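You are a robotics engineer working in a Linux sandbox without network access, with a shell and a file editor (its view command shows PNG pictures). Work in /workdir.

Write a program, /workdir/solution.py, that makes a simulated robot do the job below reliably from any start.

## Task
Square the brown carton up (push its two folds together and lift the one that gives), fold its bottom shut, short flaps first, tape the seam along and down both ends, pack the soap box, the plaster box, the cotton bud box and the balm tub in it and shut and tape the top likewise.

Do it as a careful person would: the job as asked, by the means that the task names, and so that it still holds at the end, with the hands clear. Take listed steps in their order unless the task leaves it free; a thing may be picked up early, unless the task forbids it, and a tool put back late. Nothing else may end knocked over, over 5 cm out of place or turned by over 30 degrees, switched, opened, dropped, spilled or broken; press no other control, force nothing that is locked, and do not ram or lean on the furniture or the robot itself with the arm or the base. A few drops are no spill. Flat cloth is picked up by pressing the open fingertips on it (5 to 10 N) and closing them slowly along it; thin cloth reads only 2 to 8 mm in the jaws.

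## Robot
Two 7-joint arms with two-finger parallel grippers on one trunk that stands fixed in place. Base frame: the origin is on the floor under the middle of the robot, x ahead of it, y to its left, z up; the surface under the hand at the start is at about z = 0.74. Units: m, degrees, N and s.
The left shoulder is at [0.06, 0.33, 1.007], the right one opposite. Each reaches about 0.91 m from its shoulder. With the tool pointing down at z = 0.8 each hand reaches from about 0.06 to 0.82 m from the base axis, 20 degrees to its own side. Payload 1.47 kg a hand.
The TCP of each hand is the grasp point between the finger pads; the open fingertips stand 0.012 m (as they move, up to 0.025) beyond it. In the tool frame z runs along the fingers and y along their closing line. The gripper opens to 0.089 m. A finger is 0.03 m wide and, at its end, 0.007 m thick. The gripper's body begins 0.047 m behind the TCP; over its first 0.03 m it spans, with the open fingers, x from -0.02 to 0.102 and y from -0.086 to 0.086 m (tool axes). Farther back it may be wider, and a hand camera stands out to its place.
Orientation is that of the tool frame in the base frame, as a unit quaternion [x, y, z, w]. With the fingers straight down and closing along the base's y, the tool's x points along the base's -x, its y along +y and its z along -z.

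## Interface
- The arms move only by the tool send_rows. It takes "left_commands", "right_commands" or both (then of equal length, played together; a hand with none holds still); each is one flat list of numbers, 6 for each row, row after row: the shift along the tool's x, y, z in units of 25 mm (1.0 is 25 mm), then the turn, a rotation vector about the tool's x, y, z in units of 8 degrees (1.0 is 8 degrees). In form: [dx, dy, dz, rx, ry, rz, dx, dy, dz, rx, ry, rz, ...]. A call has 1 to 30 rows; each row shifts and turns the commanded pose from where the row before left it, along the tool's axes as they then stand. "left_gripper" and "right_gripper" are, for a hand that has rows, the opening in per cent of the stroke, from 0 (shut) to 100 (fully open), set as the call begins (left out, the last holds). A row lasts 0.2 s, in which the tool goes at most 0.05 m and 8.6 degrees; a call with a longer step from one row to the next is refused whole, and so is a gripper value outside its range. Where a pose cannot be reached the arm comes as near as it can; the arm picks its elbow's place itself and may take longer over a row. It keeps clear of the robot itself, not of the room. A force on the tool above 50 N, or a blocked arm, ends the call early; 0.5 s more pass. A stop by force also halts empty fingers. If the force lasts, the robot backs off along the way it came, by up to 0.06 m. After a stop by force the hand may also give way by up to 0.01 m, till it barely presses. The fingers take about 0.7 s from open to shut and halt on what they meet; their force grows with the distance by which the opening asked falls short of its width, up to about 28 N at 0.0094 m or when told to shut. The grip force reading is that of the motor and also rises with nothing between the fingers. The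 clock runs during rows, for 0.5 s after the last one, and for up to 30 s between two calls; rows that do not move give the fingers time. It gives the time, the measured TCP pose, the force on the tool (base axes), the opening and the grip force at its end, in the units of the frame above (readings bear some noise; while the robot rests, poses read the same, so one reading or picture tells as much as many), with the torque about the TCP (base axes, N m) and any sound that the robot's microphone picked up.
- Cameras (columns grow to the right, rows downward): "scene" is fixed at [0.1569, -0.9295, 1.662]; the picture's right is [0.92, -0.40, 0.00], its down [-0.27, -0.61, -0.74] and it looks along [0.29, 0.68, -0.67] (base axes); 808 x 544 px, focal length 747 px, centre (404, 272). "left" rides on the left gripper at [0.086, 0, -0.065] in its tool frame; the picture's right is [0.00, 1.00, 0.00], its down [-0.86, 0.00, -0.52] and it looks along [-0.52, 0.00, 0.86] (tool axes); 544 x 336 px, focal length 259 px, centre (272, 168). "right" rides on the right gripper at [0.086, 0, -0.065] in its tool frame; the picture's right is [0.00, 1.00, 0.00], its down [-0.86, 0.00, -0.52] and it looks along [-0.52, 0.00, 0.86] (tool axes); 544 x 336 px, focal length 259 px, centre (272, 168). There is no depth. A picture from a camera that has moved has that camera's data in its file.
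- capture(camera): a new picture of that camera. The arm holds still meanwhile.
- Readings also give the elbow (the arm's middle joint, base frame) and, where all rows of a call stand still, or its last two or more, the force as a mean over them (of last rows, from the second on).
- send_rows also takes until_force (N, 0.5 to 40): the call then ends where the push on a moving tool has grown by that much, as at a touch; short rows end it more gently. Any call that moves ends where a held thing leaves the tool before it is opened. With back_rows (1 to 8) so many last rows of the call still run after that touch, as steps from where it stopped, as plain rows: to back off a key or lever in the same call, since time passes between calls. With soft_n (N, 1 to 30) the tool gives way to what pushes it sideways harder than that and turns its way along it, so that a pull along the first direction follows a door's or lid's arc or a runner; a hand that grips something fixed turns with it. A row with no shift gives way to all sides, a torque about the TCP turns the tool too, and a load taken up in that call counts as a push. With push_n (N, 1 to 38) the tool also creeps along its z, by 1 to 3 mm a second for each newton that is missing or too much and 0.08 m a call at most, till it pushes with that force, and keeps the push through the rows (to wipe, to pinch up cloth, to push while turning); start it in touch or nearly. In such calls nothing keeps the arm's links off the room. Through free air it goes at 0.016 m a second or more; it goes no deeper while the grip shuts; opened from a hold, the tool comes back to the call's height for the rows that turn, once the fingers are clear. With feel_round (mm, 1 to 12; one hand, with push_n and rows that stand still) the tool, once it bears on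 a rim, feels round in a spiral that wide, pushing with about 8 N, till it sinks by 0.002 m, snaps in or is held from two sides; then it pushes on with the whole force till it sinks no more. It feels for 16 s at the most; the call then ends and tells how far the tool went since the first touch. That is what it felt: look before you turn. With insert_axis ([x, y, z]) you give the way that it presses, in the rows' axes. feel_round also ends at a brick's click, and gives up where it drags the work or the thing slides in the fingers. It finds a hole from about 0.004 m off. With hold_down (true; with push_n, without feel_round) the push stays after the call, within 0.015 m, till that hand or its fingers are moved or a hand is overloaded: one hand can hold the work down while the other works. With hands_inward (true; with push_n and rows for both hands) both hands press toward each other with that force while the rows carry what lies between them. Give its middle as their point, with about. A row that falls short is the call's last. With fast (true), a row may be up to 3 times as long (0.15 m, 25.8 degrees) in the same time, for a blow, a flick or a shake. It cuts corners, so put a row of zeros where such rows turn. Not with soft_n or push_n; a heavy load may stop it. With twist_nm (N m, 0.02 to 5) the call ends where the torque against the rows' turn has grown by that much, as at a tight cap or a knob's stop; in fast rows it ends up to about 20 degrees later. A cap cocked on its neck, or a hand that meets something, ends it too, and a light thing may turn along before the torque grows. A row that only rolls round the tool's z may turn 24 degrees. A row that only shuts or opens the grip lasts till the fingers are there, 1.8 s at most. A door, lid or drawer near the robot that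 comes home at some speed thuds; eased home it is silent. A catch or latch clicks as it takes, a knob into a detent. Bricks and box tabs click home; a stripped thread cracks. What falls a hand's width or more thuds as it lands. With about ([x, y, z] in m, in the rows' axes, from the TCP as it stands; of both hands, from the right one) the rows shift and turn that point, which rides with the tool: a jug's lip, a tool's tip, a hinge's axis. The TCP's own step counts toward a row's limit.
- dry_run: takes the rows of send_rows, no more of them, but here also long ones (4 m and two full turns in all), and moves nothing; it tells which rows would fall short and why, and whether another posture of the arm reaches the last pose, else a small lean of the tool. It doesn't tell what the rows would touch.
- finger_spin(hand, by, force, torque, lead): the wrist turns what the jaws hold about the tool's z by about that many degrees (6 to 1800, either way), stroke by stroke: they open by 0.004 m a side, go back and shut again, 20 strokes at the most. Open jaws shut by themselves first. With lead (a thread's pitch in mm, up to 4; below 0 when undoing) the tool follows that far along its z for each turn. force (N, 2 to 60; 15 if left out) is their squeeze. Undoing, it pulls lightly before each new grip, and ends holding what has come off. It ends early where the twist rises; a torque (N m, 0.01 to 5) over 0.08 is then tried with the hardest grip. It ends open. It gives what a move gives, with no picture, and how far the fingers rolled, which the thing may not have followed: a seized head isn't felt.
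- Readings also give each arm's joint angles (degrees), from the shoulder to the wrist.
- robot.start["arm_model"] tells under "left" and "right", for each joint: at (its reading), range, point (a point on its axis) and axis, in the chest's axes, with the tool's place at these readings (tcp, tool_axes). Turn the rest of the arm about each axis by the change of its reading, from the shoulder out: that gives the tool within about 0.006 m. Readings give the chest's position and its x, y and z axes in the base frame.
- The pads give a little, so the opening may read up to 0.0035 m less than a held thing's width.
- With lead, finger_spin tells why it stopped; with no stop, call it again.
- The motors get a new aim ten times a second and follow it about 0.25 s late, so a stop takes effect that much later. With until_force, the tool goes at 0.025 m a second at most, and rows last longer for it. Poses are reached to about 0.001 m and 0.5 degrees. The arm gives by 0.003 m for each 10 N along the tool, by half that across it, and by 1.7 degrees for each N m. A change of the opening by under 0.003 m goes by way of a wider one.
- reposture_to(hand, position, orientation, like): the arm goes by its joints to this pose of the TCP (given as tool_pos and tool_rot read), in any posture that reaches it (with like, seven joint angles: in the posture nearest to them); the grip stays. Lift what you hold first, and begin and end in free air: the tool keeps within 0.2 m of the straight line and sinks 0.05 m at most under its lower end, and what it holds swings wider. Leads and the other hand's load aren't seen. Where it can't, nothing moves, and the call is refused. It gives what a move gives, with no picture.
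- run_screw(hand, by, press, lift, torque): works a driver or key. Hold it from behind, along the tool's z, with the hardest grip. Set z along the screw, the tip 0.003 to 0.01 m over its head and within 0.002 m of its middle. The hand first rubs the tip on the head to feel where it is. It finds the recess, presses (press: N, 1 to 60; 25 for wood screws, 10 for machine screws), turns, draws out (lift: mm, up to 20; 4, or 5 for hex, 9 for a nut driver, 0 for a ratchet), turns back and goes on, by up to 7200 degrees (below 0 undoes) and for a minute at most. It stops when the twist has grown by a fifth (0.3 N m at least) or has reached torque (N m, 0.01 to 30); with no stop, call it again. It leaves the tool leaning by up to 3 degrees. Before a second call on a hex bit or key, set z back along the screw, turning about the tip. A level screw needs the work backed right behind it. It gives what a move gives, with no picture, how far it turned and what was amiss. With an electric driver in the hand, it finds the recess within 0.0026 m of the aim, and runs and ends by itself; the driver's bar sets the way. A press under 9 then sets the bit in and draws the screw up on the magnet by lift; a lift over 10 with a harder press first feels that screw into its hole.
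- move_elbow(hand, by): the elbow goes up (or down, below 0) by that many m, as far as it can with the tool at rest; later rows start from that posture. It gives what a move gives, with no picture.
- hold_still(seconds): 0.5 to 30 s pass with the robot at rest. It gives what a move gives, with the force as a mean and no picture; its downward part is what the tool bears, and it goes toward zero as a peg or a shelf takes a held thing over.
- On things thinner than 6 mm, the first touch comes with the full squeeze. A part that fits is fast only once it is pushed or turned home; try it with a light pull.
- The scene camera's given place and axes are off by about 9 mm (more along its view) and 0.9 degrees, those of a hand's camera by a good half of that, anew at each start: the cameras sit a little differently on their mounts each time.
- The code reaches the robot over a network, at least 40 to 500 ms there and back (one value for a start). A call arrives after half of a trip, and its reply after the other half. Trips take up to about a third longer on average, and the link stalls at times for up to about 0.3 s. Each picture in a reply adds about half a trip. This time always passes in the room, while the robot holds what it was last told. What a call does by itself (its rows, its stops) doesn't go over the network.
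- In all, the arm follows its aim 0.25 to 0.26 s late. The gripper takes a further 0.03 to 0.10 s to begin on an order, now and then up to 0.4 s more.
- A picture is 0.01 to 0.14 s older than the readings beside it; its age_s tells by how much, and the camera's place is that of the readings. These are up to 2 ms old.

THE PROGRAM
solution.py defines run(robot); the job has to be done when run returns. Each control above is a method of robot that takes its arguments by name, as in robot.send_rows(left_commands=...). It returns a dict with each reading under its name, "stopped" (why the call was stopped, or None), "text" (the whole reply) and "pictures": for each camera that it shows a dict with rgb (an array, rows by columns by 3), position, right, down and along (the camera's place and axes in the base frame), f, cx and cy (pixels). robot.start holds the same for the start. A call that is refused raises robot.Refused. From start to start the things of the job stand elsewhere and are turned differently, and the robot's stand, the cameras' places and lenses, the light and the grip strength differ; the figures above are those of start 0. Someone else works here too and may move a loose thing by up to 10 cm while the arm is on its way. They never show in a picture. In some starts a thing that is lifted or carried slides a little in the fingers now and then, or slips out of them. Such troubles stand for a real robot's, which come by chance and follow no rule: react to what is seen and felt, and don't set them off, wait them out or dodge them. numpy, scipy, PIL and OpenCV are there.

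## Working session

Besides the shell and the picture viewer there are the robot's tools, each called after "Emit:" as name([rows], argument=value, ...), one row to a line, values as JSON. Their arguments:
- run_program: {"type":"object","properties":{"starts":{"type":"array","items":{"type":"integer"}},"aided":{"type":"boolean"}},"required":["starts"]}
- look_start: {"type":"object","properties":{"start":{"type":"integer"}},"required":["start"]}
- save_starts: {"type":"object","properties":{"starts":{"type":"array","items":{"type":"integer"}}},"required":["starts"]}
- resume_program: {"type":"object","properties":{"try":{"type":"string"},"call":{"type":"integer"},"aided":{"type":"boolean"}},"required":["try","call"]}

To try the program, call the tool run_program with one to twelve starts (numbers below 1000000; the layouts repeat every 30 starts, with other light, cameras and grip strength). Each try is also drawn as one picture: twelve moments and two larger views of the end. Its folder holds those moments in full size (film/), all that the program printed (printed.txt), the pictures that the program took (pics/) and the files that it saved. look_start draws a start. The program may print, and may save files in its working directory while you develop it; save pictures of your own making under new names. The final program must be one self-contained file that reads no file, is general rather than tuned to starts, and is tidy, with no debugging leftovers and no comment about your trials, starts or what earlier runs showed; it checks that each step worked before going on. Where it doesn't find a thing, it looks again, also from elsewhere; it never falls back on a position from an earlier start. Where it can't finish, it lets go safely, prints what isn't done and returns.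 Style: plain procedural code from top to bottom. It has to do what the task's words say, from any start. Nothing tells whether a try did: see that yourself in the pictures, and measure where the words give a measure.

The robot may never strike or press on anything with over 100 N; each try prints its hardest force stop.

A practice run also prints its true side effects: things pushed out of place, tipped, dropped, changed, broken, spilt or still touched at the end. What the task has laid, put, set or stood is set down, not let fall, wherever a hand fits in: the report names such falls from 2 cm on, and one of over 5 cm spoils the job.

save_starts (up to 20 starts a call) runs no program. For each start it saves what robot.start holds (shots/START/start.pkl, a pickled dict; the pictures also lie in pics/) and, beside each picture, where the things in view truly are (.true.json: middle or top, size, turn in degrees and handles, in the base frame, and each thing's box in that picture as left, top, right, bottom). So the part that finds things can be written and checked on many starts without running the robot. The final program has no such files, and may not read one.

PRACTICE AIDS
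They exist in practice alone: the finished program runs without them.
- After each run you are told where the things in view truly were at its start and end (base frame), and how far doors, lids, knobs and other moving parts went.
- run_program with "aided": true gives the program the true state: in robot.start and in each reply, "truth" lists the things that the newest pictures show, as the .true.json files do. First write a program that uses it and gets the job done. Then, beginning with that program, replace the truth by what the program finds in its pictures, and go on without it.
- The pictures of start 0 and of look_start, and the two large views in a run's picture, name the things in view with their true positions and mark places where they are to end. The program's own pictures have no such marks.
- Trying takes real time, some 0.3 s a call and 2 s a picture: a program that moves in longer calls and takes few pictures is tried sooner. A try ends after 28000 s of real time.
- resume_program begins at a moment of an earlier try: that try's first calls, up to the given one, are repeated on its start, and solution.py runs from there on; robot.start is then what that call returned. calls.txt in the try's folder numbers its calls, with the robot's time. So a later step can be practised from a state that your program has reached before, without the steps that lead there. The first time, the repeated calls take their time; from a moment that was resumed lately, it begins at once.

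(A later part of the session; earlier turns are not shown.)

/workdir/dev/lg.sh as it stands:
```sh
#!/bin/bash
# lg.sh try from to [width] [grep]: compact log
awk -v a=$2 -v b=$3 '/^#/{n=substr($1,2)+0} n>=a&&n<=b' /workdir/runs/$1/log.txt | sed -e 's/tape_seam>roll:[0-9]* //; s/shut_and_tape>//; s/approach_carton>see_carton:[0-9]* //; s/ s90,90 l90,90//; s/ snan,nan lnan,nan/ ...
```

```bash
cd /workdir && cat src/d_mend.py
```

```text
# ---------------------------------------------------------------- putting things right

def let_go():
    """Draw the hands back, put down what they hold, and lift them clear."""
    S.update({hand: measured(hand) for hand in HANDS})
    for hand in ("right", "left"):
        joints = reading(hand, "joint angles")
        if abs(joints[6]) > 172:
            # A wrist at the end of its roll keeps the arm from following.
            go({hand: (S[hand][0], forward(hand, np.r_[joints[:6], 0.92 * joints[6]])[1])}, spin=3)
        if not S["way out"][hand] and S[hand][0][2] < 1.0:
            shift(hand, 0.035 * (Z if hand in S["holding"] else -S[hand][1][:, 2]), step=0.01)
        while S["way out"][hand]:
            go({hand: S["way out"][hand].pop()}, step=0.012, spin=3)
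    rise(["left"])
    for hand, (least, taken_at) in list(S["holding"].items()):
        if taken_at:
            go({hand: shifted(taken_at, Z * 0.22)}, step=0.03, spin=6)
            go({hand: shifted(taken_at, Z * 0.08)}, step=0.03)
            go({hand: taken_at}, until_force=4)
            release(hand, least + 0.025)
        else:
            return_gun()
    rise(height=1.06)


def find_carton():
    """Look for the carton from above, in any stance and with its flaps at any fold that a broken-off step may leave."""
    box = S["box"]
    others = [{"angle": angle} for angle in (2.0, 35.0, 65.0, 90.0) if box["stance"] == "lying"]
    others += [{"stance": stance} for stance in STANCES if box["angle"] > 70]
    others += [folded(box, short, short, long, long) for short, long in ((0, 0), (85, 0), (85, 50), (90, 90))]
    # The hand that is farther over on the other's side makes way first.
    hands = sorted(HANDS, key=lambda hand: SIDES[hand] * S[hand][0][1])
    for ahead, reach in ((0, 0.09), (0.1, 0.18), (-0.08, 0.18)):
        views = [look_down(hand, box["mid"][0] + ahead, box["mid"][1] + 0.2 * SIDES[hand]) for hand in hands]
        found = carton_in(views, [nudge_box({**box, **other}, np.zeros(8)) for other in [{}] + others], 45, reach)
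        if found:
            S["box"] = found
            return
    raise Trouble("the carton is not to be seen")


def find_leaflet(hand):
    """Narrow the room that is kept free for the leaflet down to where it is seen to stand."""
    leaflet = leaflet_in(look_down(hand, S["back"][0] + 0.09, S["back"][1], lean=-15))
    if leaflet:
        S["leaflet"] = board(leaflet, 0.215)


def look_twice(hand, spot):
    """Two views of a spot on the table, from places where the carton does not hide it."""
    box, views = S["box"], []
    target = np.array([np.clip(spot[0], 0.3, 0.7), spot[1], TABLE + 0.03])
    ahead, along = (target - box["mid"]) @ box["v"], (target - box["mid"]) @ box["u"]
    if abs(ahead) < HALF_W and abs(along) < HALF_L:
        middle, aside = (target + box["mid"]) / 2, 0.06 * box["u"]
    elif abs(along) - HALF_L > abs(ahead) - HALF_W:
        middle, aside = target + 0.04 * np.sign(along) * box["u"], 0.08 * box["v"]
    else:
        middle, aside = target + 0.04 * np.sign(ahead) * box["v"], 0.08 * box["u"]
    out = (middle - shoulder(hand)) * [1, 1, 0]
    x, y, _ = middle - unit(out) * max(0, norm(out) - 0.57)
    if y < S["shelf"][1] + 0.15:
        x = min(x, S["shelf"][0] - 0.05 - abs(aside[0]))
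    for side in (1, -1):
        eye = np.array([max(x, 0.38 + abs(aside[0])), y, TABLE + 0.46]) + side * aside
        with suppress(S["robot"].Refused):
            swing(hand, off_shelf(camera_pose(target, target - eye, norm(target - eye), -X)), CAMERA_FAR)
        views.append(photo(hand))
    return views


def find_stray(hand, name, near):
    """Look for a thing that may lie anyhow: first where it was lost, then all round the carton, and at last from right above it."""
    tilts = [turn(Y, pitch) @ turn(X, roll) for pitch, roll in product((0, 25, 50, -20), range(0, 360, 45))]
    (x, y, z), other = S["box"]["mid"], HANDS[hand == "left"]
    swing(other, (np.array([0.35, 0.42 * SIDES[other], 1.06]), tool_axes(-Z, X)), CAMERA_FAR)
    grip(hand, STROKE)
    spots, thing = [near, (x + 0.1, y + 0.15), (x + 0.1, y - 0.15), (x, y + 0.3 * SIDES[hand]), (x - 0.11, y)], None
    while spots:
        spot, glimpse = spots.pop(0), thing
        views = S["views"] = look_twice(hand, spot)
        if name in GOODS:
            thing = good_in(views, name) or good_in(views[::-1], name)
        else:
            floors = product(views, (TABLE, z + HALF_H))
            thing = gun_in(views, [guess for view, floor in floors for guess in gun_guesses(view, tilts, floor)])
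        if glimpse or thing and norm(thing[0][:2] - spot[:2]) < 0.04:
            if spot[0] > S["back"][0] - 0.12:
                find_leaflet(hand)
            return thing or glimpse
        if thing:
            spots.insert(0, thing[0])
    raise Trouble("the %s is not to be seen" % name)


def distances(points):
    """How far each of the points is from the leaflet and the carton."""
    gaps = []
    for part in carton_shape(S["box"]) + [S["leaflet"]]:
        edges = part[[4, 2, 1]] - part[0]
        gaps.append(np.linalg.norm(points - part[0] - np.clip((points - part[0]) @ edges.T / (edges ** 2).sum(1), 0, 1) @ edges, axis=1))
    return np.min(gaps, 0)


def room(poses, width, carried=()):
    """How far a hand that is this wide open, with the points that it carries, is from the table, the leaflet and the carton at each pose."""
    half = [(x, width / 2 + 0.003, z, 0.005) for x in (-0.011, 0.011) for z in (0.018, 0.0)]
    half += [(0, width / 2 + 0.015, -0.035, 0.014), (0, 0.04 + 0.38 * width, -0.055, 0.012), (0, 0.028, -0.07, 0.026), (0, 0.022, -0.105, 0.033)]
    middle = [(0, 0, -0.15, 0.043), (-0.042, 0, -0.106, 0.022), (0.055, 0, -0.115, 0.015), (0.095, 0, -0.086, 0.025)]
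    balls = np.vstack([half, np.array(half) * [1, -1, 1, 1], middle] + [(*point, 0) for point in carried])
    at = np.vstack([position + balls[:, :3] @ axes.T for position, axes in poses])
    return (np.minimum(distances(at), at[:, 2] - TABLE).reshape(len(poses), -1) - balls[:, 3]).min(1)


def route(poses):
    """Poses a short step apart on the way through these."""
    return [pose for a, b in zip(poses, poses[1:]) for pose in between(a, b, int(1 + 50 * norm(b[0] - a[0]) + 10 * norm(rotvec(a[1].T @ b[1]))))]


def reachable(hand, poses):
    """Whether the arm can go through these poses one after the other."""
    try:
        joints = posture(hand, poses[0], CAMERA_FAR)
        for pose in route(poses):
            joints = solve(hand, pose, joints)
    except Trouble:
        return False
    return True


def way_up(pose, opening):
    """Poses from one at the table up into the open. They go aside where the carton keeps the hand from drawing back from under the shelf."""
    ways = []
    for aside in (0, -0.08, 0.08, -0.16, 0.16, -0.24):
        ready = shifted(pose, -0.1 * pose[1][:, 2])
        gate = shifted(ready, aside * Y)
        ways.append([ready, gate, off_shelf(gate), shifted(off_shelf(gate), Z * max(0, 1.02 - ready[0][2]))])
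    return max(ways, key=lambda way: min(room(route(way), opening).min(), 0.01) - 0.02 * norm(way[1][0] - way[0][0]))


def reach_in(hand, points, closings, opening, depth=0.0, leans=lambda fingers: True):
    """Bring the fingertips a depth past the first of the points, closing along one of the lines.

    The hand is as upright as there is room for at all the points, but not as it was in a try before. Returns whether there was room."""
    options = []
    for closing, sign, pitch, roll in product(closings, (1, -1), range(-45, 46, 15), range(-30, 31, 10)):
        axes = closing_along(sign * closing, -Z) @ turn(Y, pitch) @ turn(X, roll)
        poses = [place(point, axes, [0, 0, tip_length(opening - 0.02) - depth]) for point in points]
        arms = [norm(position - WRIST * axes[:, 2] - shoulder(hand)) for position, _ in poses]
        if axes[0, 0] > -0.1 and axes[2, 2] < -0.6 and leans(axes[:, 2]) and 0.3 < min(arms) <= max(arms) < 0.68:
            spare = room([shifted(pose, -back * axes[:, 2]) for pose, back in product(poses, (0, 0.03, 0.06, 0.1))], opening).min()
            tries = sum(norm(position - poses[0][0]) < 0.02 and norm(tried - axes) < 0.3 for position, tried in S["reached"])
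            if spare > -0.003:
                options.append((2 * abs(roll) + abs(pitch) + 50 * axes[2, 2] - 8000 * min(spare, 0.008) + 30 * tries, poses))
    for _, poses in sorted(options, key=lambda option: option[0]):
        down, up = way_up(poses[0], opening)[::-1], way_up(poses[-1], opening)
        if room(route(down) + route(up), opening).min() > -0.003 and reachable(hand, down + poses + up):
            S["reached"].append(poses[0])
            swing(hand, off_shelf(down[0], beside=0.5), CAMERA_FAR)
            grip(hand, opening)
            for pose in down:
                advance(hand, pose, touch)
            S["way out"][hand].append(S[hand])
            if not go({hand: poses[0]}, until_force=6):
                if not opening or norm(S[hand][0] - poses[0][0]) > 0.03:
                    raise Trouble("a hand met something on its way")
                make_room(hand)
                go({hand: poses[0]}, until_force=6)
            return True
    return False


def draw_out(hand, step):
    """Draw a hand up from the table, to where nothing is above it."""
    S["way out"][hand] = []
    for pose in way_up(S[hand], reading(hand, "width"))[:3]:
        go({hand: pose}, step=step)


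def seize(hand, point, closings, width, *how):
    """Grip a stray thing of this width. Returns whether there was room for the hand."""
    if not reach_in(hand, [point], closings, width + 0.02, *how):
        return False
    grip(hand, 0)
    if abs(reading(hand, "width") - width) > 0.012:
        grip(hand, width + 0.02)
        raise Trouble("the fingers did not get the stray thing")
    S["holding"][hand], S["way out"][hand] = (width - 0.012, S[hand]), []
    return True


def shove(hand, parts, middle, goal):
    """Push a stray thing that lies too close to the carton to be gripped into the open, as nearly toward the goal as there is room for."""
    corners, outlines = np.vstack(parts), [cv2.convexHull(np.float32(part[:, :2])) for part in parts]
    middle = np.array([middle[0], middle[1], TABLE + 0.016])
    for way in sorted((turn(Z, yaw) @ X for yaw in range(0, 360, 15)), key=lambda way: way @ (middle - goal)):
        start, end = middle, middle + 0.05 * way
        while max(cv2.pointPolygonTest(outline, start[:2], True) for outline in outlines) > -0.024:
            start = start - 0.004 * way
        gaps = [distances(corners + far * way).min() for far in (0, 0.03, 0.06, 0.1)]
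        if min(gaps) > min(gaps[0], 0.02) - 0.005 and end[0] + 0.05 * way[0] > min(middle[0], S["work"][0]) - 0.01:
            if reach_in(hand, [start, middle, end], [way, np.cross(Z, way)], 0):
                shift(hand, end - start, until_force=12)
                shift(hand, -0.015 * way, step=0.005)
                draw_out(hand, 0.015)
                return rise(height=1.06)
    raise Trouble("the hand finds no room beside the stray thing")


def carry_low(hand, parts, end):
    """Carry a seized thing just above the table to over an end pose, behind the carton if need be. Returns whether there was room."""
    (start, axes), first, last = S[hand], shifted(S[hand], Z * 0.05), shifted(end, Z * 0.05)
    carried, ways = (np.vstack(parts) - start) @ axes, [[first, last]]
    for x, yaw in product(S["box"]["mid"][0] + np.arange(0, 0.27, 0.02), range(-90, 91, 30)):
        ways.append([first, *[(np.array([x, y, first[0][2]]), turn(Z, yaw) @ axes) for y in (start[1], end[0][1])], last])
    for way in sorted(ways, key=lambda way: len(route(way))):
        gaps = room([first] + route(way), reading(hand, "width"), carried)
        # A gap that is narrow at first has to widen on the way.
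        if all(gaps > np.minimum(gaps[0] - 0.003 + 0.002 * np.arange(len(gaps)), 0.012)) and reachable(hand, way):
            go({hand: first}, step=0.008)
            play({hand: route(way)})
            return True
    return False


def carry_high(hand, end, yaw):
    """Draw a seized thing up, and carry it to over an end pose with a turn by yaw, over the carton if need be."""
    draw_out(hand, 0.008)
    (start, axes), mid = S[hand], S["box"]["mid"]
    crossing = (start - mid)[1] * np.sign((end[0] - mid)[1]) < HALF_L + 0.08
    high = np.vstack(carton_shape(S["box"]))[:, 2].max() + 0.17 if crossing else 0.96
    for k, beside in ((0, 0.13), (0, 0.5), (0.5, 0.5), (1, 0.5)):
        point = (start + (end[0] - start) * k) * [1, 1, 0] + Z * high
        outward = tool_axes(cos(22) * -Z + sin(22) * unit((point - shoulder(hand)) * [1, 1, 0]), turn(Z, yaw * k) @ levelled(axes)[:, 0])
        go({hand: off_shelf((point, outward), beside)}, step=0.02, spin=5)
    go({hand: shifted(end, Z * 0.13)}, step=0.02, spin=5)


def levelled(axes):
    return closing_along(axes[:, 1] * [1, 1, 0], axes[:, 2])


def set_down(hand, parts, spot, end_heading, height, toward=0 * Y):
    """Carry what the hand has seized to a spot, and lower it till the fingertips are at about the height.

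    A thing that stood on edge is leant toward one side, so that it comes to lie flat."""
    axes, width = levelled(S[hand][1]), reading(hand, "width")
    yaw = np.clip(end_heading, -110, 110) - heading(axes)
    leant = Rotation.from_rotvec(np.radians(42) * np.cross(Z, toward)).as_matrix()
    end = place(np.array([spot[0], spot[1], TABLE + height]), leant @ turn(Z, yaw) @ axes, [0, 0, TIP])
    if not carry_low(hand, parts, end):
        carry_high(hand, end, yaw)
    go({hand: end}, until_force=3)
    go({hand: end}, until_force=5, widths={hand: width - 0.003})
    release(hand, width + 0.025)
    shift(hand, -0.08 * end[1][:, 2], step=0.01)
    rise(height=1.06)


def fetch_gun(near):
    """Bring a tape gun that fell back to its place, the right way up. It is turned over at a free spot beside that place."""
    home = S["home"]
    free = np.array([S["back"][0] - 0.155, min(home[0][1] - 0.03, S["box"]["mid"][1] - 0.34), TABLE + GUN_HALF])
    for _ in range(9):
        gun = find_stray("right", "tape gun", near)
        if at_home(gun):
            return
        (nose, across, face), hub, near = gun[1].T, gun[0] + gun[1] @ GUN_HUB, free
        if face[2] < -0.97 and norm(gun[0] - free) < 0.05 and nose[0] < -cos(30):
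            lift_gun(level(gun))
            return_gun()
            continue
        if abs(face[2]) > 0.75:
            # The side plate covers the handle's neck where it lies uppermost.
            neck = np.array([-0.05 if face[2] > 0 else -0.062, GUN_GRIP[1], 0])
            if seize("right", gun[0] + gun[1] @ neck, [across], 0.021, 0.01, lambda fingers: fingers @ nose > -0.1):
                goal = home if face[2] > 0 else (free, turn(Y, 180))
                yaw = (heading(goal[1]) - heading(gun[1]) + 180) % 360 - 180
                set_down("right", gun_shape(gun), goal[0] + goal[1] @ neck, heading(S["right"][1]) + yaw, 0.018)
                continue
        elif seize("right", hub, [face], 2 * GUN_HALF, -0.02, lambda fingers: fingers @ nose < 0.5):
            set_down("right", gun_shape(gun), free, 0, 0.05, Y * np.sign(face @ S["right"][1][:, 1]))
            continue
        shove("right", gun_shape(gun), hub, home[0])
        near = hub
    raise Trouble("the tape gun cannot be brought back")


def fetch_good(name, near):
    """Lay one of the goods that fell flat on a free spot. One that fell into the carton stays there if it lies flat or cannot be gripped."""
    width, _, height = GOODS[name]
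    for _ in range(7):
        good = find_stray("left", name, near)
        flat, tall = abs(good[1][2, 2]) > cos(45), np.abs(good[1][2]) @ GOODS[name]
        S["packed"].pop(name, None)
        quarter = min(free_quarters(), key=lambda quarter: -quarter[0] * (good[0] - S["box"]["mid"]) @ S["box"]["u"])
        if in_carton(good) and good[0][2] + tall / 2 < CARTON_FLOOR + height + 0.012:
            S["packed"][name] = quarter
        if name in S["packed"] or handy(name, good):
            return
        if name == "balm tub" and flat:
            closings = [good[1] @ turn(Z, yaw) @ X for yaw in range(0, 180, 30)]
        else:
            closings = [good[1][:, 0 if flat else 2]]
        others = [other[0] for other in (good_in(S["views"][:1], other) for other in GOODS if other != name) if other]
        spots = [S["box"]["mid"] + [x, y, 0] for x, y in product((0.06, 0.11, 0.16), (0.25, 0.31, 0.37, 0.43, 0.49))]
        near = max(spots, key=lambda spot: min([0.14] + [norm((other - spot)[:2]) for other in others]))
        if seize("left", good[0], closings, width if flat else height, 0.02 - tall / 2):
            set_down("left", good_shape(name, good), near, 0, 0.005, Y * (not flat))
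        elif in_carton(good):
            S["packed"][name] = quarter
            return
        else:
            shove("left", good_shape(name, good), good[0], near)
            near = good[0]
    raise Trouble("the %s cannot be brought back" % name)


# ---------------------------------------------------------------- the job

def attempt(step, *arguments):
    """Do a step. Where it goes wrong, put things in order and do it again. Returns whether it was done."""
    for tries in range(10):
        try:
            if tries:
                let_go()
            if tries and "box" in S:
                find_carton()
                if S["astray"] == "tape gun":
                    fetch_gun(S["lost at"])
                elif S["astray"]:
                    fetch_good(S["astray"], S["lost at"])
                S["astray"] = None
                if step is not carry_carton and S["stance"] != "lying" and not in_place(S["box"]):
                    if S["box"]["stance"] != S["stance"]:
                        raise Trouble("the carton has fallen over")
                    carry_carton(0, 0, S["stance"])
            step(*arguments)
            return True
        except (Trouble, S["robot"].Refused) as trouble:
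            print("Trouble:", trouble)
            S["lost at"] = S["right" if S["astray"] == "tape gun" else "left"][0]
    return False


def run(robot):
    S.clear()
    S.update({"robot": robot, "now": robot.start, "heard": [], "white": {}, "holding": {}, "way out": {hand: [] for hand in HANDS},
              "shelf": np.array([2.0, 0, 0]), "astray": None, "stance": "lying", "rolled": False, "strips": [], "packed": {}, "reached": []})
    S.update({hand: measured(hand) for hand in HANDS})
    steps = [("find the carton", survey), ("square the carton", square_up),
             ("stand it bottom up", carry_carton, -10, 80, "bottom up"),
             ("fold the bottom's short flaps", fold_short_flaps), ("shut and tape the bottom", shut_and_tape),
             ("lay it on its side", carry_carton, 80, -10, "lying"), ("stand it upright", carry_carton, 80, -10, "upright"),
             *[("pack the " + name, pack, name) for name in GOODS],
             ("fold the top's short flaps", fold_short_flaps), ("shut and tape the top", shut_and_tape)]
    while steps and attempt(*steps[0][1:]):
        steps.pop(0)
    if steps:
        print("Not done:", ", ".join(step[0] for step in steps))
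        with suppress(Trouble, robot.Refused):
            let_go()
```

```bash
cd /workdir && cat src/a_base.py
```

```text
"""Square a flat carton, shut and tape its bottom, pack four goods in it, shut and tape its top.

Lengths are in metres and angles in degrees. A pose is (position, 3 x 3 axes) of a TCP. A carton's
own level axes are u (along its length, to the left) and v (across it, away from the robot).
"""
import re
from contextlib import suppress
from functools import partial
from itertools import product

import cv2
import numpy as np
from scipy.spatial.transform import Rotation

X, Y, Z = np.eye(3)
HANDS = ("left", "right")
SIDES = {"left": 1, "right": -1}
TABLE = 0.74

# The gripper, in tool axes.
STROKE = 0.089
TIP = 0.0243
WRIST = 0.27
CAMERA_AT = np.array([0.086, 0.0, -0.065])
CAMERA_AXES = np.array([[0, -0.8565, -0.5163], [1, 0, 0], [0, -0.5163, 0.8565]])
# Wrist joint angles that pick an arm's posture.
CAMERA_FAR, CAMERA_OUT, CAMERA_UP, FROM_NEAR = (0, 70, 0), (20, 60, 90), (75, 55, -145), (-70, 20, 90)

# The carton: half its outer length, width and shut height, and the height of its middle by stance.
HALF_L, HALF_W, HALF_H, FLAP = 0.113, 0.0785, 0.0525, 0.075
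STANCES = {"lying": 0, "bottom up": 90, "upright": -90}
MIDDLE = {"lying": 0.0785, "bottom up": 0.126, "upright": 0.0525}

# The tape gun, in its own axes: x from handle to nose, z up as it lies.
ROLLER, ROLLER_R = np.array([0.142, -0.0505, 0.0]), 0.012
GUN_HUB = np.array([0.0368, 0.0095, 0.0])
GUN_NOSE = np.array([0.152, -0.019, -0.029])
GUN_GRIP = np.array([-0.095, -0.017, -0.006])
GUN_HALF = 0.029
GUN_WEIGHT, GUN_MASS_AT = 4.0, np.array([0.035, 0.0, 0.0])

# The goods: width, length and height.
GOODS = {"soap box": (0.052, 0.082, 0.030), "plaster box": (0.050, 0.075, 0.026),
         "cotton bud box": (0.050, 0.085, 0.034), "balm tub": (0.052, 0.052, 0.033)}
TRAY_TOP, CARTON_FLOOR = TABLE + 0.006, TABLE + 0.007
# A box is gripped off its middle, so that it reaches farther toward the carton's end wall than the hand can.
OFF_MIDDLE = 0.007

# Colours as a hue, its tolerance and the least saturation, in the plane of log(red / green) and log(blue / green).
COLOURS = {"card": (-47, 23, 0.16), "tape": (-52, 20, 0.3), "red": (0, 24, 0.3), "soap box": (-81, 11, 0.34),
           "plaster box": (0, 20, 0.3), "cotton bud box": (135, 28, 0.26), "balm tub": (-150, 28, 0.2)}

S = {}


class Trouble(Exception):
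    """A step did not go as it should."""


# ---------------------------------------------------------------- geometry

def sin(a):
    return np.sin(np.radians(a))


def cos(a):
    return np.cos(np.radians(a))


def norm(v):
    return float(np.linalg.norm(v))


def unit(v):
    return np.asarray(v, float) / norm(v)


def turn(axis, angle):
    x, y, z = unit(axis)
    k = np.array([[0, -z, y], [z, 0, -x], [-y, x, 0]])
    return np.eye(3) + sin(angle) * k + (1 - cos(angle)) * k @ k


def rotvec(axes):
    return Rotation.from_matrix(axes).as_rotvec()


def tool_axes(z, x):
    z = unit(z)
    x = unit(x - z * (x @ z))
    return np.column_stack([x, np.cross(z, x), z])


def closing_along(y, z):
    return tool_axes(y, z)[:, [1, 2, 0]]


def heading(axes):
    return float(np.degrees(np.arctan2(axes[1, 0], axes[0, 0])))


def tip_length(width):
    return float(np.interp(width, [0, 0.0127, 0.036, 0.0623, STROKE], [TIP, 0.0251, 0.0246, 0.0208, 0.0123]))


def place(point, axes, offset):
    """The pose that brings a point of the tool (offset) to a point in the room."""
    return point - axes @ np.asarray(offset, float), axes


def shifted(pose, by):
    return pose[0] + by, pose[1]


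def camera_pose(target, along, distance, down):
    """The pose from which a hand's camera looks at the target, with its picture's down as given."""
    view = tool_axes(along, down)
    camera = np.column_stack([-view[:, 1], view[:, 0], view[:, 2]])
    return place(target - view[:, 2] * distance, Rotation.from_matrix(camera @ CAMERA_AXES.T).as_matrix(), CAMERA_AT)


# ---------------------------------------------------------------- arm model

def shoulder(hand):
    return np.array([0.06, 0.33 * SIDES[hand], 1.007])


def forward(hand, joints):
    """The TCP's position and axes, the Jacobian and the elbow at these joint angles."""
    model, chest = S["robot"].start["arm_model"][hand], np.array(S["robot"].start["chest position"])
    axes, shift, points, hinges = np.eye(3), np.zeros(3), [], []
    for axis, point, rest, angle in zip(model["axis"], model["point"], model["at"], joints):
        point = chest + point
        points.append(axes @ point + shift)
        hinges.append(axes @ unit(axis))
        step = turn(axis, angle - rest)
        shift, axes = shift + axes @ (point - step @ point), axes @ step
    tcp, hinges = axes @ (chest + model["tcp"]) + shift, np.array(hinges)
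    jacobian = np.vstack([np.cross(hinges, tcp - points).T, 0.3 * hinges.T])
    return tcp, Rotation.from_matrix(axes @ np.array(model["tool_axes"]).T).as_matrix(), jacobian, points[3]


def solve(hand, pose, joints):
    limits = np.array(S["robot"].start["arm_model"][hand]["range"])
    for _ in range(80):
        tcp, axes, jacobian, _ = forward(hand, joints)
        error = np.r_[pose[0] - tcp, 0.3 * rotvec(pose[1] @ axes.T)]
        if norm(error) < 2e-4:
            return joints
        step = jacobian.T @ np.linalg.solve(jacobian @ jacobian.T + 1e-4 * np.eye(6), error)
        joints = np.clip(joints + np.degrees(step * min(1, 0.3 / np.abs(step).max())), limits[:, 0] + 3, limits[:, 1] - 3)
    raise Trouble("a pose is out of the %s arm's reach" % hand)


def posture(hand, pose, wrist):
    """Joint angles for a pose, with the wrist near the given angles and the elbow high."""
    limits = np.array(S["robot"].start["arm_model"][hand]["range"])

    def cost(q):
        return 0.02 * (((2 * q - limits.sum(1)) / (limits[:, 1] - limits[:, 0])) ** 8).sum() - forward(hand, q)[3][2]

    joints = solve(hand, pose, np.array([25, 15, 0, 120, *wrist], float))
    for _ in range(60):
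        free = np.linalg.svd(forward(hand, joints)[2])[2][-1]
        slope = cost(joints + free) - cost(joints - free)
        if abs(slope) < 2e-5:
            break
        joints = solve(hand, pose, joints - free * np.clip(slope * 4000, -6, 6))
    return joints


# ---------------------------------------------------------------- moving

def reading(hand, name):
    return np.array(S["now"][hand + "_" + name], float)


def measured(hand):
    return reading(hand, "tool_pos"), Rotation.from_quat(reading(hand, "tool_rot")).as_matrix()


def between(a, b, count):
    spin = rotvec(a[1].T @ b[1])
    return [(a[0] + (b[0] - a[0]) * k, a[1] @ Rotation.from_rotvec(spin * k).as_matrix())
            for k in np.linspace(0, 1, count + 1)[1:]]


def commands(start, path):
    rows = []
    for a, b in zip([start] + path, path):
        rows += [*(a[1].T @ (b[0] - a[0]) / 0.025), *(np.degrees(rotvec(a[1].T @ b[1])) / 8)]
    return [float(x) for x in rows]


def note(reply):
    S["now"] = reply
    for line in re.findall(r"heard:(.*)", reply["text"]):
        S["heard"] += re.findall(r"[a-z]+", line)


def play(paths, widths=None, **options):
    """Run the hands along their lists of poses. Returns False where a touch ended the move."""
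    count = len(next(iter(paths.values())))
    while count:
        call = dict(options)
        before = {hand: measured(hand) for hand in HANDS}
        for hand, path in paths.items():
            call[hand + "_commands"] = commands(S[hand], path[:30])
            S[hand] = path[:30][-1]
            if widths and hand in widths:
                call[hand + "_gripper"] = float(np.clip(100 * widths[hand] / STROKE, 0, 100))
        note(S["robot"].send_rows(**call))
        stopped, short = S["now"]["stopped"], "out of reach" in S["now"]["text"]
        if stopped or short:
            for hand in HANDS:
                if hand in paths:
                    S[hand] = measured(hand)
                elif stopped and "measured one" in stopped:
                    # A stop also takes the push off a hand that stands still.
                    note(S["robot"].send_rows(**{hand + "_commands": commands(before[hand], between(before[hand], S[hand], 2))}))
        for hand, (least, _) in list(S["holding"].items()):
            if reading(hand, "width") < least:
                del S["holding"][hand]
                raise Trouble("a thing slipped out of the %s hand" % hand)
        if short:
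            raise Trouble("a pose is out of reach")
        if stopped and "as was asked" in stopped:
            return False
        if stopped and "left the tool" not in stopped:
            raise Trouble("the arm met something")
        if stopped:
            # Fingers that merely lift off a surface stop the call too: go on from where the hands are.
            row = int(re.search(r"row (\d+)", stopped).group(1)) - 1
            paths = {hand: between(S[hand], path[min(row, count - 1)], 3) + path[row + 1:] for hand, path in paths.items()}
        else:
            paths = {hand: path[30:] for hand, path in paths.items()}
        count = len(next(iter(paths.values())))
    return True


def go(targets, step=0.04, spin=8.0, rows=1, widths=None, **options):
    """Move the hands straight to their poses, by at most step and spin a row."""
    for hand, (position, axes) in targets.items():
        rows = max(rows, norm(position - S[hand][0]) / step, np.degrees(norm(rotvec(S[hand][1].T @ axes))) / spin)
    return play({hand: between(S[hand], pose, int(np.ceil(rows))) for hand, pose in targets.items()}, widths, **options)


def sweep(poses_at, values, widths=None, **options):
    """Move through poses_at(value), one row for each value."""
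    stations = [poses_at(value) for value in values]
    return play({hand: [poses[hand] for poses in stations] for hand in stations[0]}, widths, **options)


def span(a, b, step):
    return np.linspace(a, b, int(abs(b - a) / step) + 2)[1:]


def shift(hand, by, **options):
    return go({hand: shifted(S[hand], by)}, **options)


def grip(hand, width):
    go({hand: S[hand]}, rows=4, widths={hand: width})


def wait(seconds):
    note(S["robot"].hold_still(seconds=seconds))


def swing(hand, pose, wrist):
    """Take an empty hand through free air to a pose, in the posture that the wrist angles pick."""
    start, goal = reading(hand, "joint angles"), posture(hand, pose, wrist)
    lowest = min(S[hand][0][2], pose[0][2])
    for k in np.linspace(0, 1, int(np.abs(goal - start).max() / 70) + 2)[1:]:
        joints = start + (goal - start) * k
        position, axes = pose if k == 1 else forward(hand, joints)[:2]
        position = np.maximum(position, [-1, -1, lowest])
        joints = solve(hand, (position, axes), joints)
        note(S["robot"].reposture_to(hand=hand, position=position.tolist(), like=joints.tolist(),
                                     orientation=Rotation.from_matrix(axes).as_quat().tolist()))
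        if S["now"]["stopped"]:
            S[hand] = measured(hand)
            raise Trouble("the arm met something")
        S[hand] = (position, axes)


def off_shelf(pose, beside=0.13):
    """A pose drawn back till the wrist can rise past the edge of the shelf, unless it is this far beside it, and the hand is clear of it."""
    wrist, *others = (pose[0] + pose[1] @ at - S["shelf"] for at in (-WRIST * Z, -0.105 * Z, CAMERA_AT))
    back = max([(wrist[0] + 0.07) * (wrist[1] < beside)] + [x + 0.05 for x, y, z in others if y < beside and z > -0.04])
    return shifted(pose, -X * back) if back > 0 else pose


def rise(hands=HANDS, height=1.0):
    """Lift the hands to a height where they clear all things on the table, and draw in one that would get out of reach."""
    low = {}
    for hand in [hand for hand in hands if S[hand][0][2] < height - 0.005]:
        if off_shelf(S[hand]) is not S[hand]:
            go({hand: off_shelf(S[hand])}, step=0.02)
        position, axes = shifted(S[hand], Z * (height - S[hand][0][2]))
        arm = position - WRIST * axes[:, 2] - shoulder(hand)
        low[hand] = (position - unit(arm * [1, 1, 0]) * 1.2 * max(0, norm(arm) - 0.69), axes)
    if low:
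        go(low, step=0.03)


def release(hand, width):
    del S["holding"][hand]
    grip(hand, width)


def advance(hand, pose, move=go, **options):
    """Move into a narrow place, and keep the way back out of it."""
    S["way out"][hand].append(S[hand])
    move({hand: pose}, **options)


def touch(targets, force=8, **options):
    """Move where nothing should be in the way, and stop where something is."""
    if not go(targets, until_force=force, **options):
        raise Trouble("a hand met something on its way")
```

```bash
cd /workdir && bash dev/lg.sh 078_start7 110 230 230; cat runs/078_start7/printed.txt
```

```text
#110 lift_gun>wait:267 t291 L[431,-163,942] F[-2,2,12] w60 R[710,-464,1034] F[1,-1,-4] w22
#111 check_seat>see_held_gun:657 PIC right =see_he True roller 2,36,264 tau 90 grip -98,-16,-2 q63 RDROP {'k': np.int64(2), 'f': 0.3581653122138343, 'n': 0}
#112 bring_gun>advance:315 t296 L[431,-163,942] F[-2,3,13] w60 R[564,-466,1016] F[1,1,-3] w22 tap[576,-378,936] y82 t89
#113 bring_gun>advance:315 t299 L[430,-163,942] F[-2,1,13] w60 R[597,-216,1002] F[0,0,-4] w22 tap[611,-122,930] y83 t90
#114 bring_gun>advance:315 t300 L[430,-163,942] F[-2,2,12] w60 R[596,-169,1015] F[0,0,-5] w22 tap[609,-81,934] y83 t90
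#115 bring_gun>advance:315 t303 L[430,-163,942] F[-2,1,13] w60 R[594,-120,1088] F[0,0,0] w71 B[445,-135,866] y-6 W87 bo
#116 bring_gun>advance:315 t305 L[430,-163,942] F[-2,1,11] w60 R[594,-121,1088] F[0,0,1] w0 !! Trouble: a thing slipped out of the right hand
#117 let_go:1343 t308 L[430,-163,942] F[-4,1,12] w60 R[595,-217,1001] F[0,1,0] w0
#118 let_go:1343 t314 L[430,-163,942] F[-2,1,12] w60 R[565,-466,1013] F[0,-1,0] w0
#119 let_go:1343 t318 L[430,-163,942] F[-2,1,12] w60 R[711,-464,1033] F[0,0,0] w0
#120 let_go:1343 t320 L[428,-164,995] F[0,0,0] w60 B[440,-135,866] y-4 W87 bo s89,90 l53,53
#121 let_go>rise:304 t321 L[427,-164,1050] F[1,0,0] w60 R[710,-463,1060] F[0,0,0] w0
#122 look_down>swing:279 t324 L[405,64,1090] F[0,1,0] w60 q46,-26,1,130,-27,56,59 tap[576,-47,793] y-93 t60
#123 look_down>grip:263 t326 L[406,65,1090] F[0,0,0] w88
#124 find_carton>look_down:710 PIC left
#125 look_down>swing:279 t329 R[405,-336,1090] F[0,0,1] w0 q-1,-52,0,149,1,51,-1 B[440,-135,866] y-5 W87 bo s89,90 l53,53
#126 look_down>grip:263 t331 R[405,-336,1090] F[0,0,1] w89
#127 find_carton>look_down:710 PIC right =carton B[440,-135,866] y-5 W87 bo f87,85,50,50 q160
#128 find_stray>swing:279 t338 L[427,281,1070] F[0,0,1] w88 q14,-30,1,132,-13,69,20 B[440,-135,866] y-4 W87 bo s89,90 l53,53
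#129 find_stray>swing:279 t339 L[349,420,1060] F[0,0,0] w88 q-16,-35,-1,133,-1,82,-17
#130 find_stray>grip:263 t341 R[406,-336,1090] F[0,0,-1] w89
#131 look_twice>swing:279 t344 R[561,-73,1101] F[0,-1,0] w89 q27,0,8,104,-27,58,44 B[440,-135,866] y-5 W87 bo s89,90 l53,53
#132 find_stray>look_twice:1399 PIC right
#133 look_twice>swing:279 t347 R[550,-194,1102] F[0,0,-1] w89 q16,-18,-1,127,4,37,16
#134 find_stray>look_twice:1399 PIC right =gun_in [578,-47,795] y-92 up3,-8,5 q157
#135 look_twice>swing:279 t357 R[536,-7,1101] F[0,-1,0] w89 q30,4,13,100,-30,61,53
#136 find_stray>look_twice:1399 PIC right
#137 look_twice>swing:279 t360 R[526,-130,1102] F[0,-1,1] w89 q24,-19,0,129,-4,35,30
#138 find_stray>look_twice:1399 PIC right =gun_in [577,-47,794] y-92 up3,-8,5 q158
#139 reach_in>swing:279 t370 R[579,-168,1020] F[0,0,0] w89 q2,21,0,86,36,88,54
#140 reach_in>grip:263 t372 R[579,-167,1020] F[0,0,0] w78
#141 advance>touch:320 t373 R[579,-167,1020] F[0,0,0] w78
#142 advance>touch:320 t378 R[578,-168,907] F[0,0,0] w78
#143 advance>touch:320 t381 R[614,-168,908] F[0,0,0] w78
#144 advance>touch:320 t382 R[614,-169,908] F[0,-1,0] w78
#145 seize>reach_in:1495 t386 R[588,-108,831] F[0,-1,0] w78 B[384,-134,867] y-15 W87 bo s89,89 lnan,53 tap[522,-52,769] y-85 t0
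#146 seize>grip:263 t389 R[588,-109,831] F[-1,0,0] w0
#147 seize>grip:263 t391 R[588,-109,831] F[0,0,0] w78 !! Trouble: the fingers did not get the stray thing
#148 let_go:1343 t394 R[616,-168,907] F[0,0,0] w78 B[383,-134,867] y-15 W87 bo s89,89 l53,53
#149 let_go:1343 t395 R[616,-167,907] F[0,0,1] w78
#150 let_go:1343 t396 R[580,-168,907] F[-1,0,0] w78
#151 let_go:1343 t399 R[581,-168,1019] F[0,0,1] w78
#152 let_go:1343 t400 R[581,-167,1019] F[0,1,-1] w78
#153 let_go>rise:304 t402 R[580,-168,1057] F[0,0,0] w78
#154 look_down>swing:279 t404 R[492,-261,1101] F[-1,0,-1] w78 q1,-16,0,116,18,72,28
#155 look_down>swing:279 t406 R[400,-336,1090] F[0,0,0] w78 q-1,-53,0,150,1,52,-2 B[383,-134,866] y-15 W87 bo s89,89 l53,53
#156 look_down>grip:263 t407 R[400,-335,1091] F[0,0,1] w89
#157 find_carton>look_down:710 PIC right
#158 look_down>swing:279 t410 L[425,278,1069] F[1,-1,0] w88 q15,-30,0,132,-14,69,22 B[383,-134,867] y-15 W87 bo s89,89 l53,53
#159 look_down>swing:279 t412 L[400,65,1089] F[0,0,-1] w88 q46,-26,2,131,-26,56,59
#160 look_down>grip:263 t415 L[400,65,1089] F[0,0,0] w88
#161 find_carton>look_down:710 PIC left =carton None q72
#162 look_down>swing:279 t420 R[499,-336,1090] F[0,0,0] w89 q-1,-30,0,137,1,42,-1
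#163 look_down>grip:263 t422 R[499,-336,1090] F[0,0,0] w89
#164 find_carton>look_down:710 PIC right
#165 look_down>swing:279 t424 L[500,65,1090] F[1,0,-1] w88 q32,-12,5,119,-23,50,48
#166 look_down>grip:263 t426 L[500,65,1090] F[-1,0,1] w88
#167 find_carton>look_down:710 PIC left =carton B[386,-133,792] y-16 W92 up f-1,0,3,0 q94
#168 find_stray>swing:279 t436 L[350,420,1060] F[0,1,-1] w88 q-16,-35,-1,133,-1,82,-17
#169 find_stray>grip:263 t438 R[499,-336,1090] F[0,0,1] w89
#170 look_twice>swing:279 t440 R[570,-66,1103] F[-1,0,0] w89 q26,3,8,99,-24,60,42 B[383,-134,867] y-16 W87 bo s89,89 l53,53
#171 find_stray>look_twice:1399 PIC right
#172 look_twice>swing:279 t443 R[537,-186,1102] F[1,0,1] w89 q17,-21,-1,130,2,35,19 B[383,-134,867] y-15 W87 bo s89,89 l53,53
#173 find_stray>look_twice:1399 PIC right =gun_in [522,-53,770] y-85 up0,0,10 q184
#174 look_twice>swing:279 t456 R[529,-1,1108] F[0,0,-1] w89 q34,9,10,89,-25,73,48 B[383,-134,867] y-16 W87 bo s89,89 l53,53
#175 find_stray>look_twice:1399 PIC right B[383,-134,867] y-15 W87 bo s89,89 l53,53
#176 look_twice>swing:279 t459 R[495,-121,1103] F[0,1,0] w89 q26,-22,0,128,-5,43,33
#177 find_stray>look_twice:1399 PIC right =gun_in [522,-53,771] y-85 up0,0,10 q210
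#178 reach_in>swing:279 t470 R[517,-42,1074] F[-1,0,0] w89 q33,3,2,98,-8,68,-10
#179 reach_in>swing:279 t472 R[502,26,1021] F[1,0,-1] w89 q43,29,0,68,-11,94,-52
#180 reach_in>grip:263 t474 R[502,26,1021] F[1,0,0] w40
#181 advance>touch:320 t475 R[502,26,1021] F[0,0,0] w40
#182 advance>touch:320 t482 R[503,25,882] F[0,1,0] w40 B[383,-134,867] y-15 W87 bo s89,nan l53,53
#183 advance>touch:320 t483 R[503,25,882] F[-1,0,0] w40
#184 advance>touch:320 t484 R[503,25,882] F[1,1,0] w40
#185 seize>reach_in:1495 t488 R[500,-4,788] F[0,0,0] w40
#186 seize>grip:263 t491 R[501,-4,789] F[1,0,2] w22 B[383,-134,868] y-15 W87 bo s89,nan l53,53
#187 set_down>carry_low:1551 t493 R[501,-1,837] F[0,0,-4] w22 B[386,-133,866] y-13 W87 bo s89,nan l53,53 tap[522,-49,817] y-85 t2
#188 set_down>carry_low:1552 t500 R[590,-448,832] F[-1,0,-3] w22 B[379,-135,866] y-12 W87 bo snan,89 l53,53 tap[618,-492,812] y-76 t1
#189 set_down>carry_low:1552 t502 R[604,-447,830] F[0,0,-4] w22 tap[637,-489,811] y-70 t1
#190 fetch_gun>set_down:1584 t504 R[604,-447,789] F[0,-1,-3] w22 B[381,-135,866] y-13 W87 bo snan,89 lnan,53 tap[637,-488,769] y-70 t0 STOP row 2 (right hand): the force on the tool changed by as muc
#191 fetch_gun>set_down:1585 t506 R[604,-447,789] F[-1,-1,-1] w22 STOP row 1 (right hand): the force on the tool changed by as muc
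#192 release>grip:263 t508 R[604,-447,789] F[0,0,0] w47
#193 fetch_gun>set_down:1587 t511 R[597,-430,864] F[1,0,0] w47 B[379,-136,866] y-12 W87 bo s89,89 l53,53
#194 set_down>rise:304 t513 R[598,-431,1059] F[0,1,1] w47
#195 find_stray>swing:279 t514 L[350,420,1060] F[-1,0,0] w88 q-16,-34,-1,133,-1,82,-16
#196 find_stray>grip:263 t516 R[598,-431,1059] F[0,0,0] w89
#197 look_twice>swing:279 t518 R[580,-426,1085] F[1,0,0] w89 q3,-3,-10,106,-10,62,-59
#198 look_twice>swing:279 t520 R[559,-421,1108] F[0,0,0] w89 q0,-13,-7,116,-8,53,-6
#199 find_stray>look_twice:1399 PIC right
#200 look_twice>swing:279 t523 R[525,-541,1104] F[0,0,0] w89 q-11,-10,-21,113,24,58,-39 B[377,-136,865] y-11 W87 bo snan,89 lnan,53
#201 find_stray>look_twice:1399 PIC right B[379,-136,865] y-13 W87 bo snan,89 lnan,53 =gun_in [639,-489,770] y-70 up0,0,10 q233
#202 look_twice>swing:279 t534 R[593,-423,1101] F[0,0,1] w89 q-1,-11,-7,120,-10,38,-6 B[379,-135,866] y-12 W87 bo snan,89 l53,53
#203 find_stray>look_twice:1399 PIC right B[379,-136,866] y-12 W87 bo snan,89 l53,53
#204 look_twice>swing:279 t536 R[560,-542,1098] F[0,-1,0] w89 q-6,-9,-23,118,30,45,-44 B[377,-136,865] y-11 W87 bo snan,89 lnan,53
#205 find_stray>look_twice:1399 PIC right =gun_in [640,-490,770] y-70 up0,0,10 q226
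#206 look_down>swing:279 t546 R[650,-372,1075] F[0,0,0] w89 q1,-1,-4,113,-4,35,5 B[379,-136,866] y-12 W87 bo s89,89 l53,53
#207 look_down>swing:279 t549 R[668,-105,1068] F[-1,-1,0] w89 q25,7,-3,109,-40,25,54 B[380,-135,867] y-13 W87 bo s89,89 l53,53
#208 look_down>grip:263 t550 R[668,-105,1068] F[0,0,0] w89
#209 find_leaflet>look_down:710 PIC right
#210 reach_in>swing:279 t554 R[607,-448,1020] F[1,-1,0] w89 q-6,16,-7,88,2,76,57 B[379,-136,866] y-12 W87 bo snan,89 l53,53
#211 reach_in>grip:263 t556 R[607,-448,1020] F[0,0,0] w41
#212 advance>touch:320 t557 R[607,-448,1020] F[0,0,0] w41
#213 advance>touch:320 t563 R[606,-448,885] F[1,0,1] w41 B[379,-136,866] y-12 W87 bo s89,89 l53,53
#214 advance>touch:320 t564 R[606,-448,885] F[0,0,0] w41
#215 advance>touch:320 t566 R[606,-448,885] F[-1,-1,0] w41
#216 seize>reach_in:1495 t570 R[607,-448,785] F[0,0,0] w41 B[381,-135,866] y-13 W87 bo snan,89 lnan,53
#217 seize>grip:263 t572 R[607,-447,785] F[-1,1,1] w22 tap[640,-488,769] y-70 t0
#218 set_down>carry_low:1551 t575 R[606,-447,836] F[0,0,-5] w22 B[379,-136,866] y-12 W87 bo s89,89 l53,53 tap[639,-487,820] y-70 t0
#219 set_down>carry_low:1552 t578 R[606,-455,832] F[0,-1,-3] w22 B[379,-136,866] y-12 W87 bo snan,89 l53,53 tap[656,-441,816] y-5 t0
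#220 fetch_gun>set_down:1584 t582 R[606,-456,785] F[1,0,-2] w22 B[380,-136,866] y-12 W87 bo snan,89 lnan,53 tap[656,-443,769] y-5 t0 STOP row 2 (right hand): the force on the tool changed by as muc
#221 fetch_gun>set_down:1585 t583 R[606,-456,785] F[0,0,-2] w22 STOP row 1 (right hand): the force on the tool changed by as muc
#222 release>grip:263 t585 R[606,-456,785] F[0,0,1] w47
#223 fetch_gun>set_down:1587 t588 R[607,-455,866] F[0,0,0] w47 B[379,-136,866] y-12 W87 bo s89,89 l53,53
#224 set_down>rise:304 t590 R[609,-454,1057] F[1,1,0] w47 B[379,-136,866] y-12 W87 bo snan,89 l53,53
#225 find_stray>swing:279 t591 L[350,420,1060] F[0,-1,0] w88 q-16,-34,-1,133,-1,82,-16
#226 find_stray>grip:263 t593 R[609,-454,1058] F[0,1,0] w89
#227 look_twice>swing:279 t595 R[559,-421,1108] F[0,0,-1] w89 q-2,-13,-6,116,-8,53,-6 B[379,-136,866] y-12 W87 bo s89,89 l53,53
#228 find_stray>look_twice:1399 PIC right
#229 look_twice>swing:279 t598 R[524,-542,1104] F[0,0,0] w89 q-11,-10,-21,113,24,58,-39 B[377,-136,865] y-11 W87 bo snan,89 lnan,53
#230 find_stray>look_twice:1399 PIC right B[379,-136,865] y-13 W87 bo snan,89 lnan,53 =gun_in [658,-444,771] y-4 up0,0,10 q227

#116 Trouble: a thing slipped out of the right hand
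#147 Trouble: the fingers did not get the stray thing
stopped early
calls 238
```

```bash
cd /workdir && bash dev/lg.sh 078_start8 112 300 200 'RDROP|=gun_in|reach_in:|!!|STOP|seize|shove|set_down|=carton'; cat runs/078_start8/printed.txt
```

```text
#115 bring_gun>advance:315 t274 L[401,-161,942] F[-2,1,13] w60 R[548,-132,1080] F[0,0,0] w0 !! Trouble: a thing slipped out of the right hand
#126 find_carton>look_down:710 PIC right =carton B[412,-129,866] y-2 W87 bo f87,85,50,53 q331
#133 find_stray>look_twice:1399 PIC right =gun_in [567,2,792] y-83 up3,-9,0 q180
#137 find_stray>look_twice:1399 PIC right =gun_in [567,2,791] y-83 up3,-10,0 q193
#147 seize>reach_in:1495 t346 R[583,-33,867] F[-1,1,1] w78 STOP row 3 (right hand): the force on the tool changed by as muc !! Trouble: a hand met something on its way
#161 find_carton>look_down:710 PIC left =carton B[412,-129,866] y-2 W87 bo f87,85,50,54 q322
#168 find_stray>look_twice:1399 PIC right =gun_in [566,2,790] y-83 up3,-10,-0 q208
#178 seize>reach_in:1495 t406 R[591,-58,879] F[-1,0,-1] w78 STOP row 2 (right hand): the force on the tool changed by as muc !! Trouble: a hand met something on its way
#192 find_carton>look_down:710 PIC left =carton B[412,-129,866] y-2 W87 bo f87,85,51,54 q328
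#199 find_stray>look_twice:1399 PIC right =gun_in [566,1,792] y-84 up3,-9,-0 q202
#203 find_stray>look_twice:1399 PIC right =gun_in [567,2,791] y-84 up3,-10,0 q210
#213 seize>reach_in:1495 t481 R[584,-33,867] F[0,1,1] w78 STOP row 3 (right hand): the force on the tool changed by as muc !! Trouble: a hand met something on its way
#227 find_carton>look_down:710 PIC left =carton B[412,-129,866] y-2 W87 bo f88,85,51,54 q327
#234 find_stray>look_twice:1399 PIC right =gun_in [566,1,790] y-84 up3,-10,-0 q202
#245 seize>reach_in:1495 t548 R[577,-36,834] F[0,-1,1] w78
#246 seize>grip:263 t550 R[578,-36,836] F[0,0,3] w61 tap[572,1,792] y-81 t92
#250 set_down>carry_high:1566 t559 R[598,-33,1135] F[0,0,-4] w54 B[411,-130,866] y-2 W87 bo s89,89 l53,53 tap[611,11,1095] y-88 t69
#251 set_down>carry_high:1566 t560 R[595,-34,1135] F[1,-1,-4] w54 tap[608,11,1095] y-88 t69
#252 set_down>carry_high:1566 t563 R[524,-247,1137] F[0,-1,-4] w54 tap[566,-218,1102] y-133 t75
#253 set_down>carry_high:1566 t566 R[451,-461,1136] F[0,0,-4] w54 B[411,-130,866] y-2 W87 bo snan,89 l53,53 tap[503,-468,1103] y180 t82
#254 set_down>carry_high:1567 t569 R[451,-460,939] F[0,-1,-5] w54 tap[488,-494,905] y167 t47
#255 fetch_gun>set_down:1584 t574 R[451,-459,828] F[0,-1,-2] w54 tap[488,-494,793] y167 t47 STOP row 4 (right hand): the force on the tool changed by as muc
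#256 fetch_gun>set_down:1585 t575 R[451,-460,822] F[0,0,-2] w58 tap[489,-496,789] y167 t42 STOP row 1 (right hand): the force on the tool changed by as muc
#258 fetch_gun>set_down:1587 t580 R[448,-407,882] F[0,0,0] w86 B[411,-130,866] y-2 W87 bo s89,89 l53,53 tap[492,-462,769] y164 t0
#259 set_down>rise:304 t581 R[449,-408,1062] F[0,-1,-1] w86
#265 find_stray>look_twice:1399 PIC right =gun_in [492,-461,771] y165 up0,-1,10 q215
#269 find_stray>look_twice:1399 PIC right =gun_in [492,-462,772] y165 up0,0,10 q233
#280 seize>reach_in:1495 t632 R[544,-460,785] F[-1,0,0] w41 B[411,-130,866] y-2 W87 bo snan,89 lnan,53
#281 seize>grip:263 t634 R[544,-460,786] F[-1,0,2] w22
#282 set_down>carry_low:1551 t636 R[545,-460,836] F[0,0,-5] w22 B[411,-130,866] y-2 W87 bo snan,89 l53,53 tap[493,-463,819] y165 t2
#283 set_down>carry_low:1552 t639 R[447,-459,835] F[1,0,-1] w0 tap[459,-448,769] y152 t0 STOP row 11 (right hand): the held thing left the tool; the comm
#284 set_down>carry_low:1552 t640 L[350,420,1060] F[0,0,0] w89 !! Trouble: a thing slipped out of the right hand
#293 find_carton>look_down:710 PIC right =carton B[412,-129,866] y-2 W87 bo f88,85,51,54 q344
#300 find_stray>look_twice:1399 PIC right =gun_in [460,-448,770] y152 up0,0,10 q223

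#115 Trouble: a thing slipped out of the right hand
#147 Trouble: a hand met something on its way
#178 Trouble: a hand met something on its way
#213 Trouble: a hand met something on its way
#284 Trouble: a thing slipped out of the right hand
stopped early
calls 331
```

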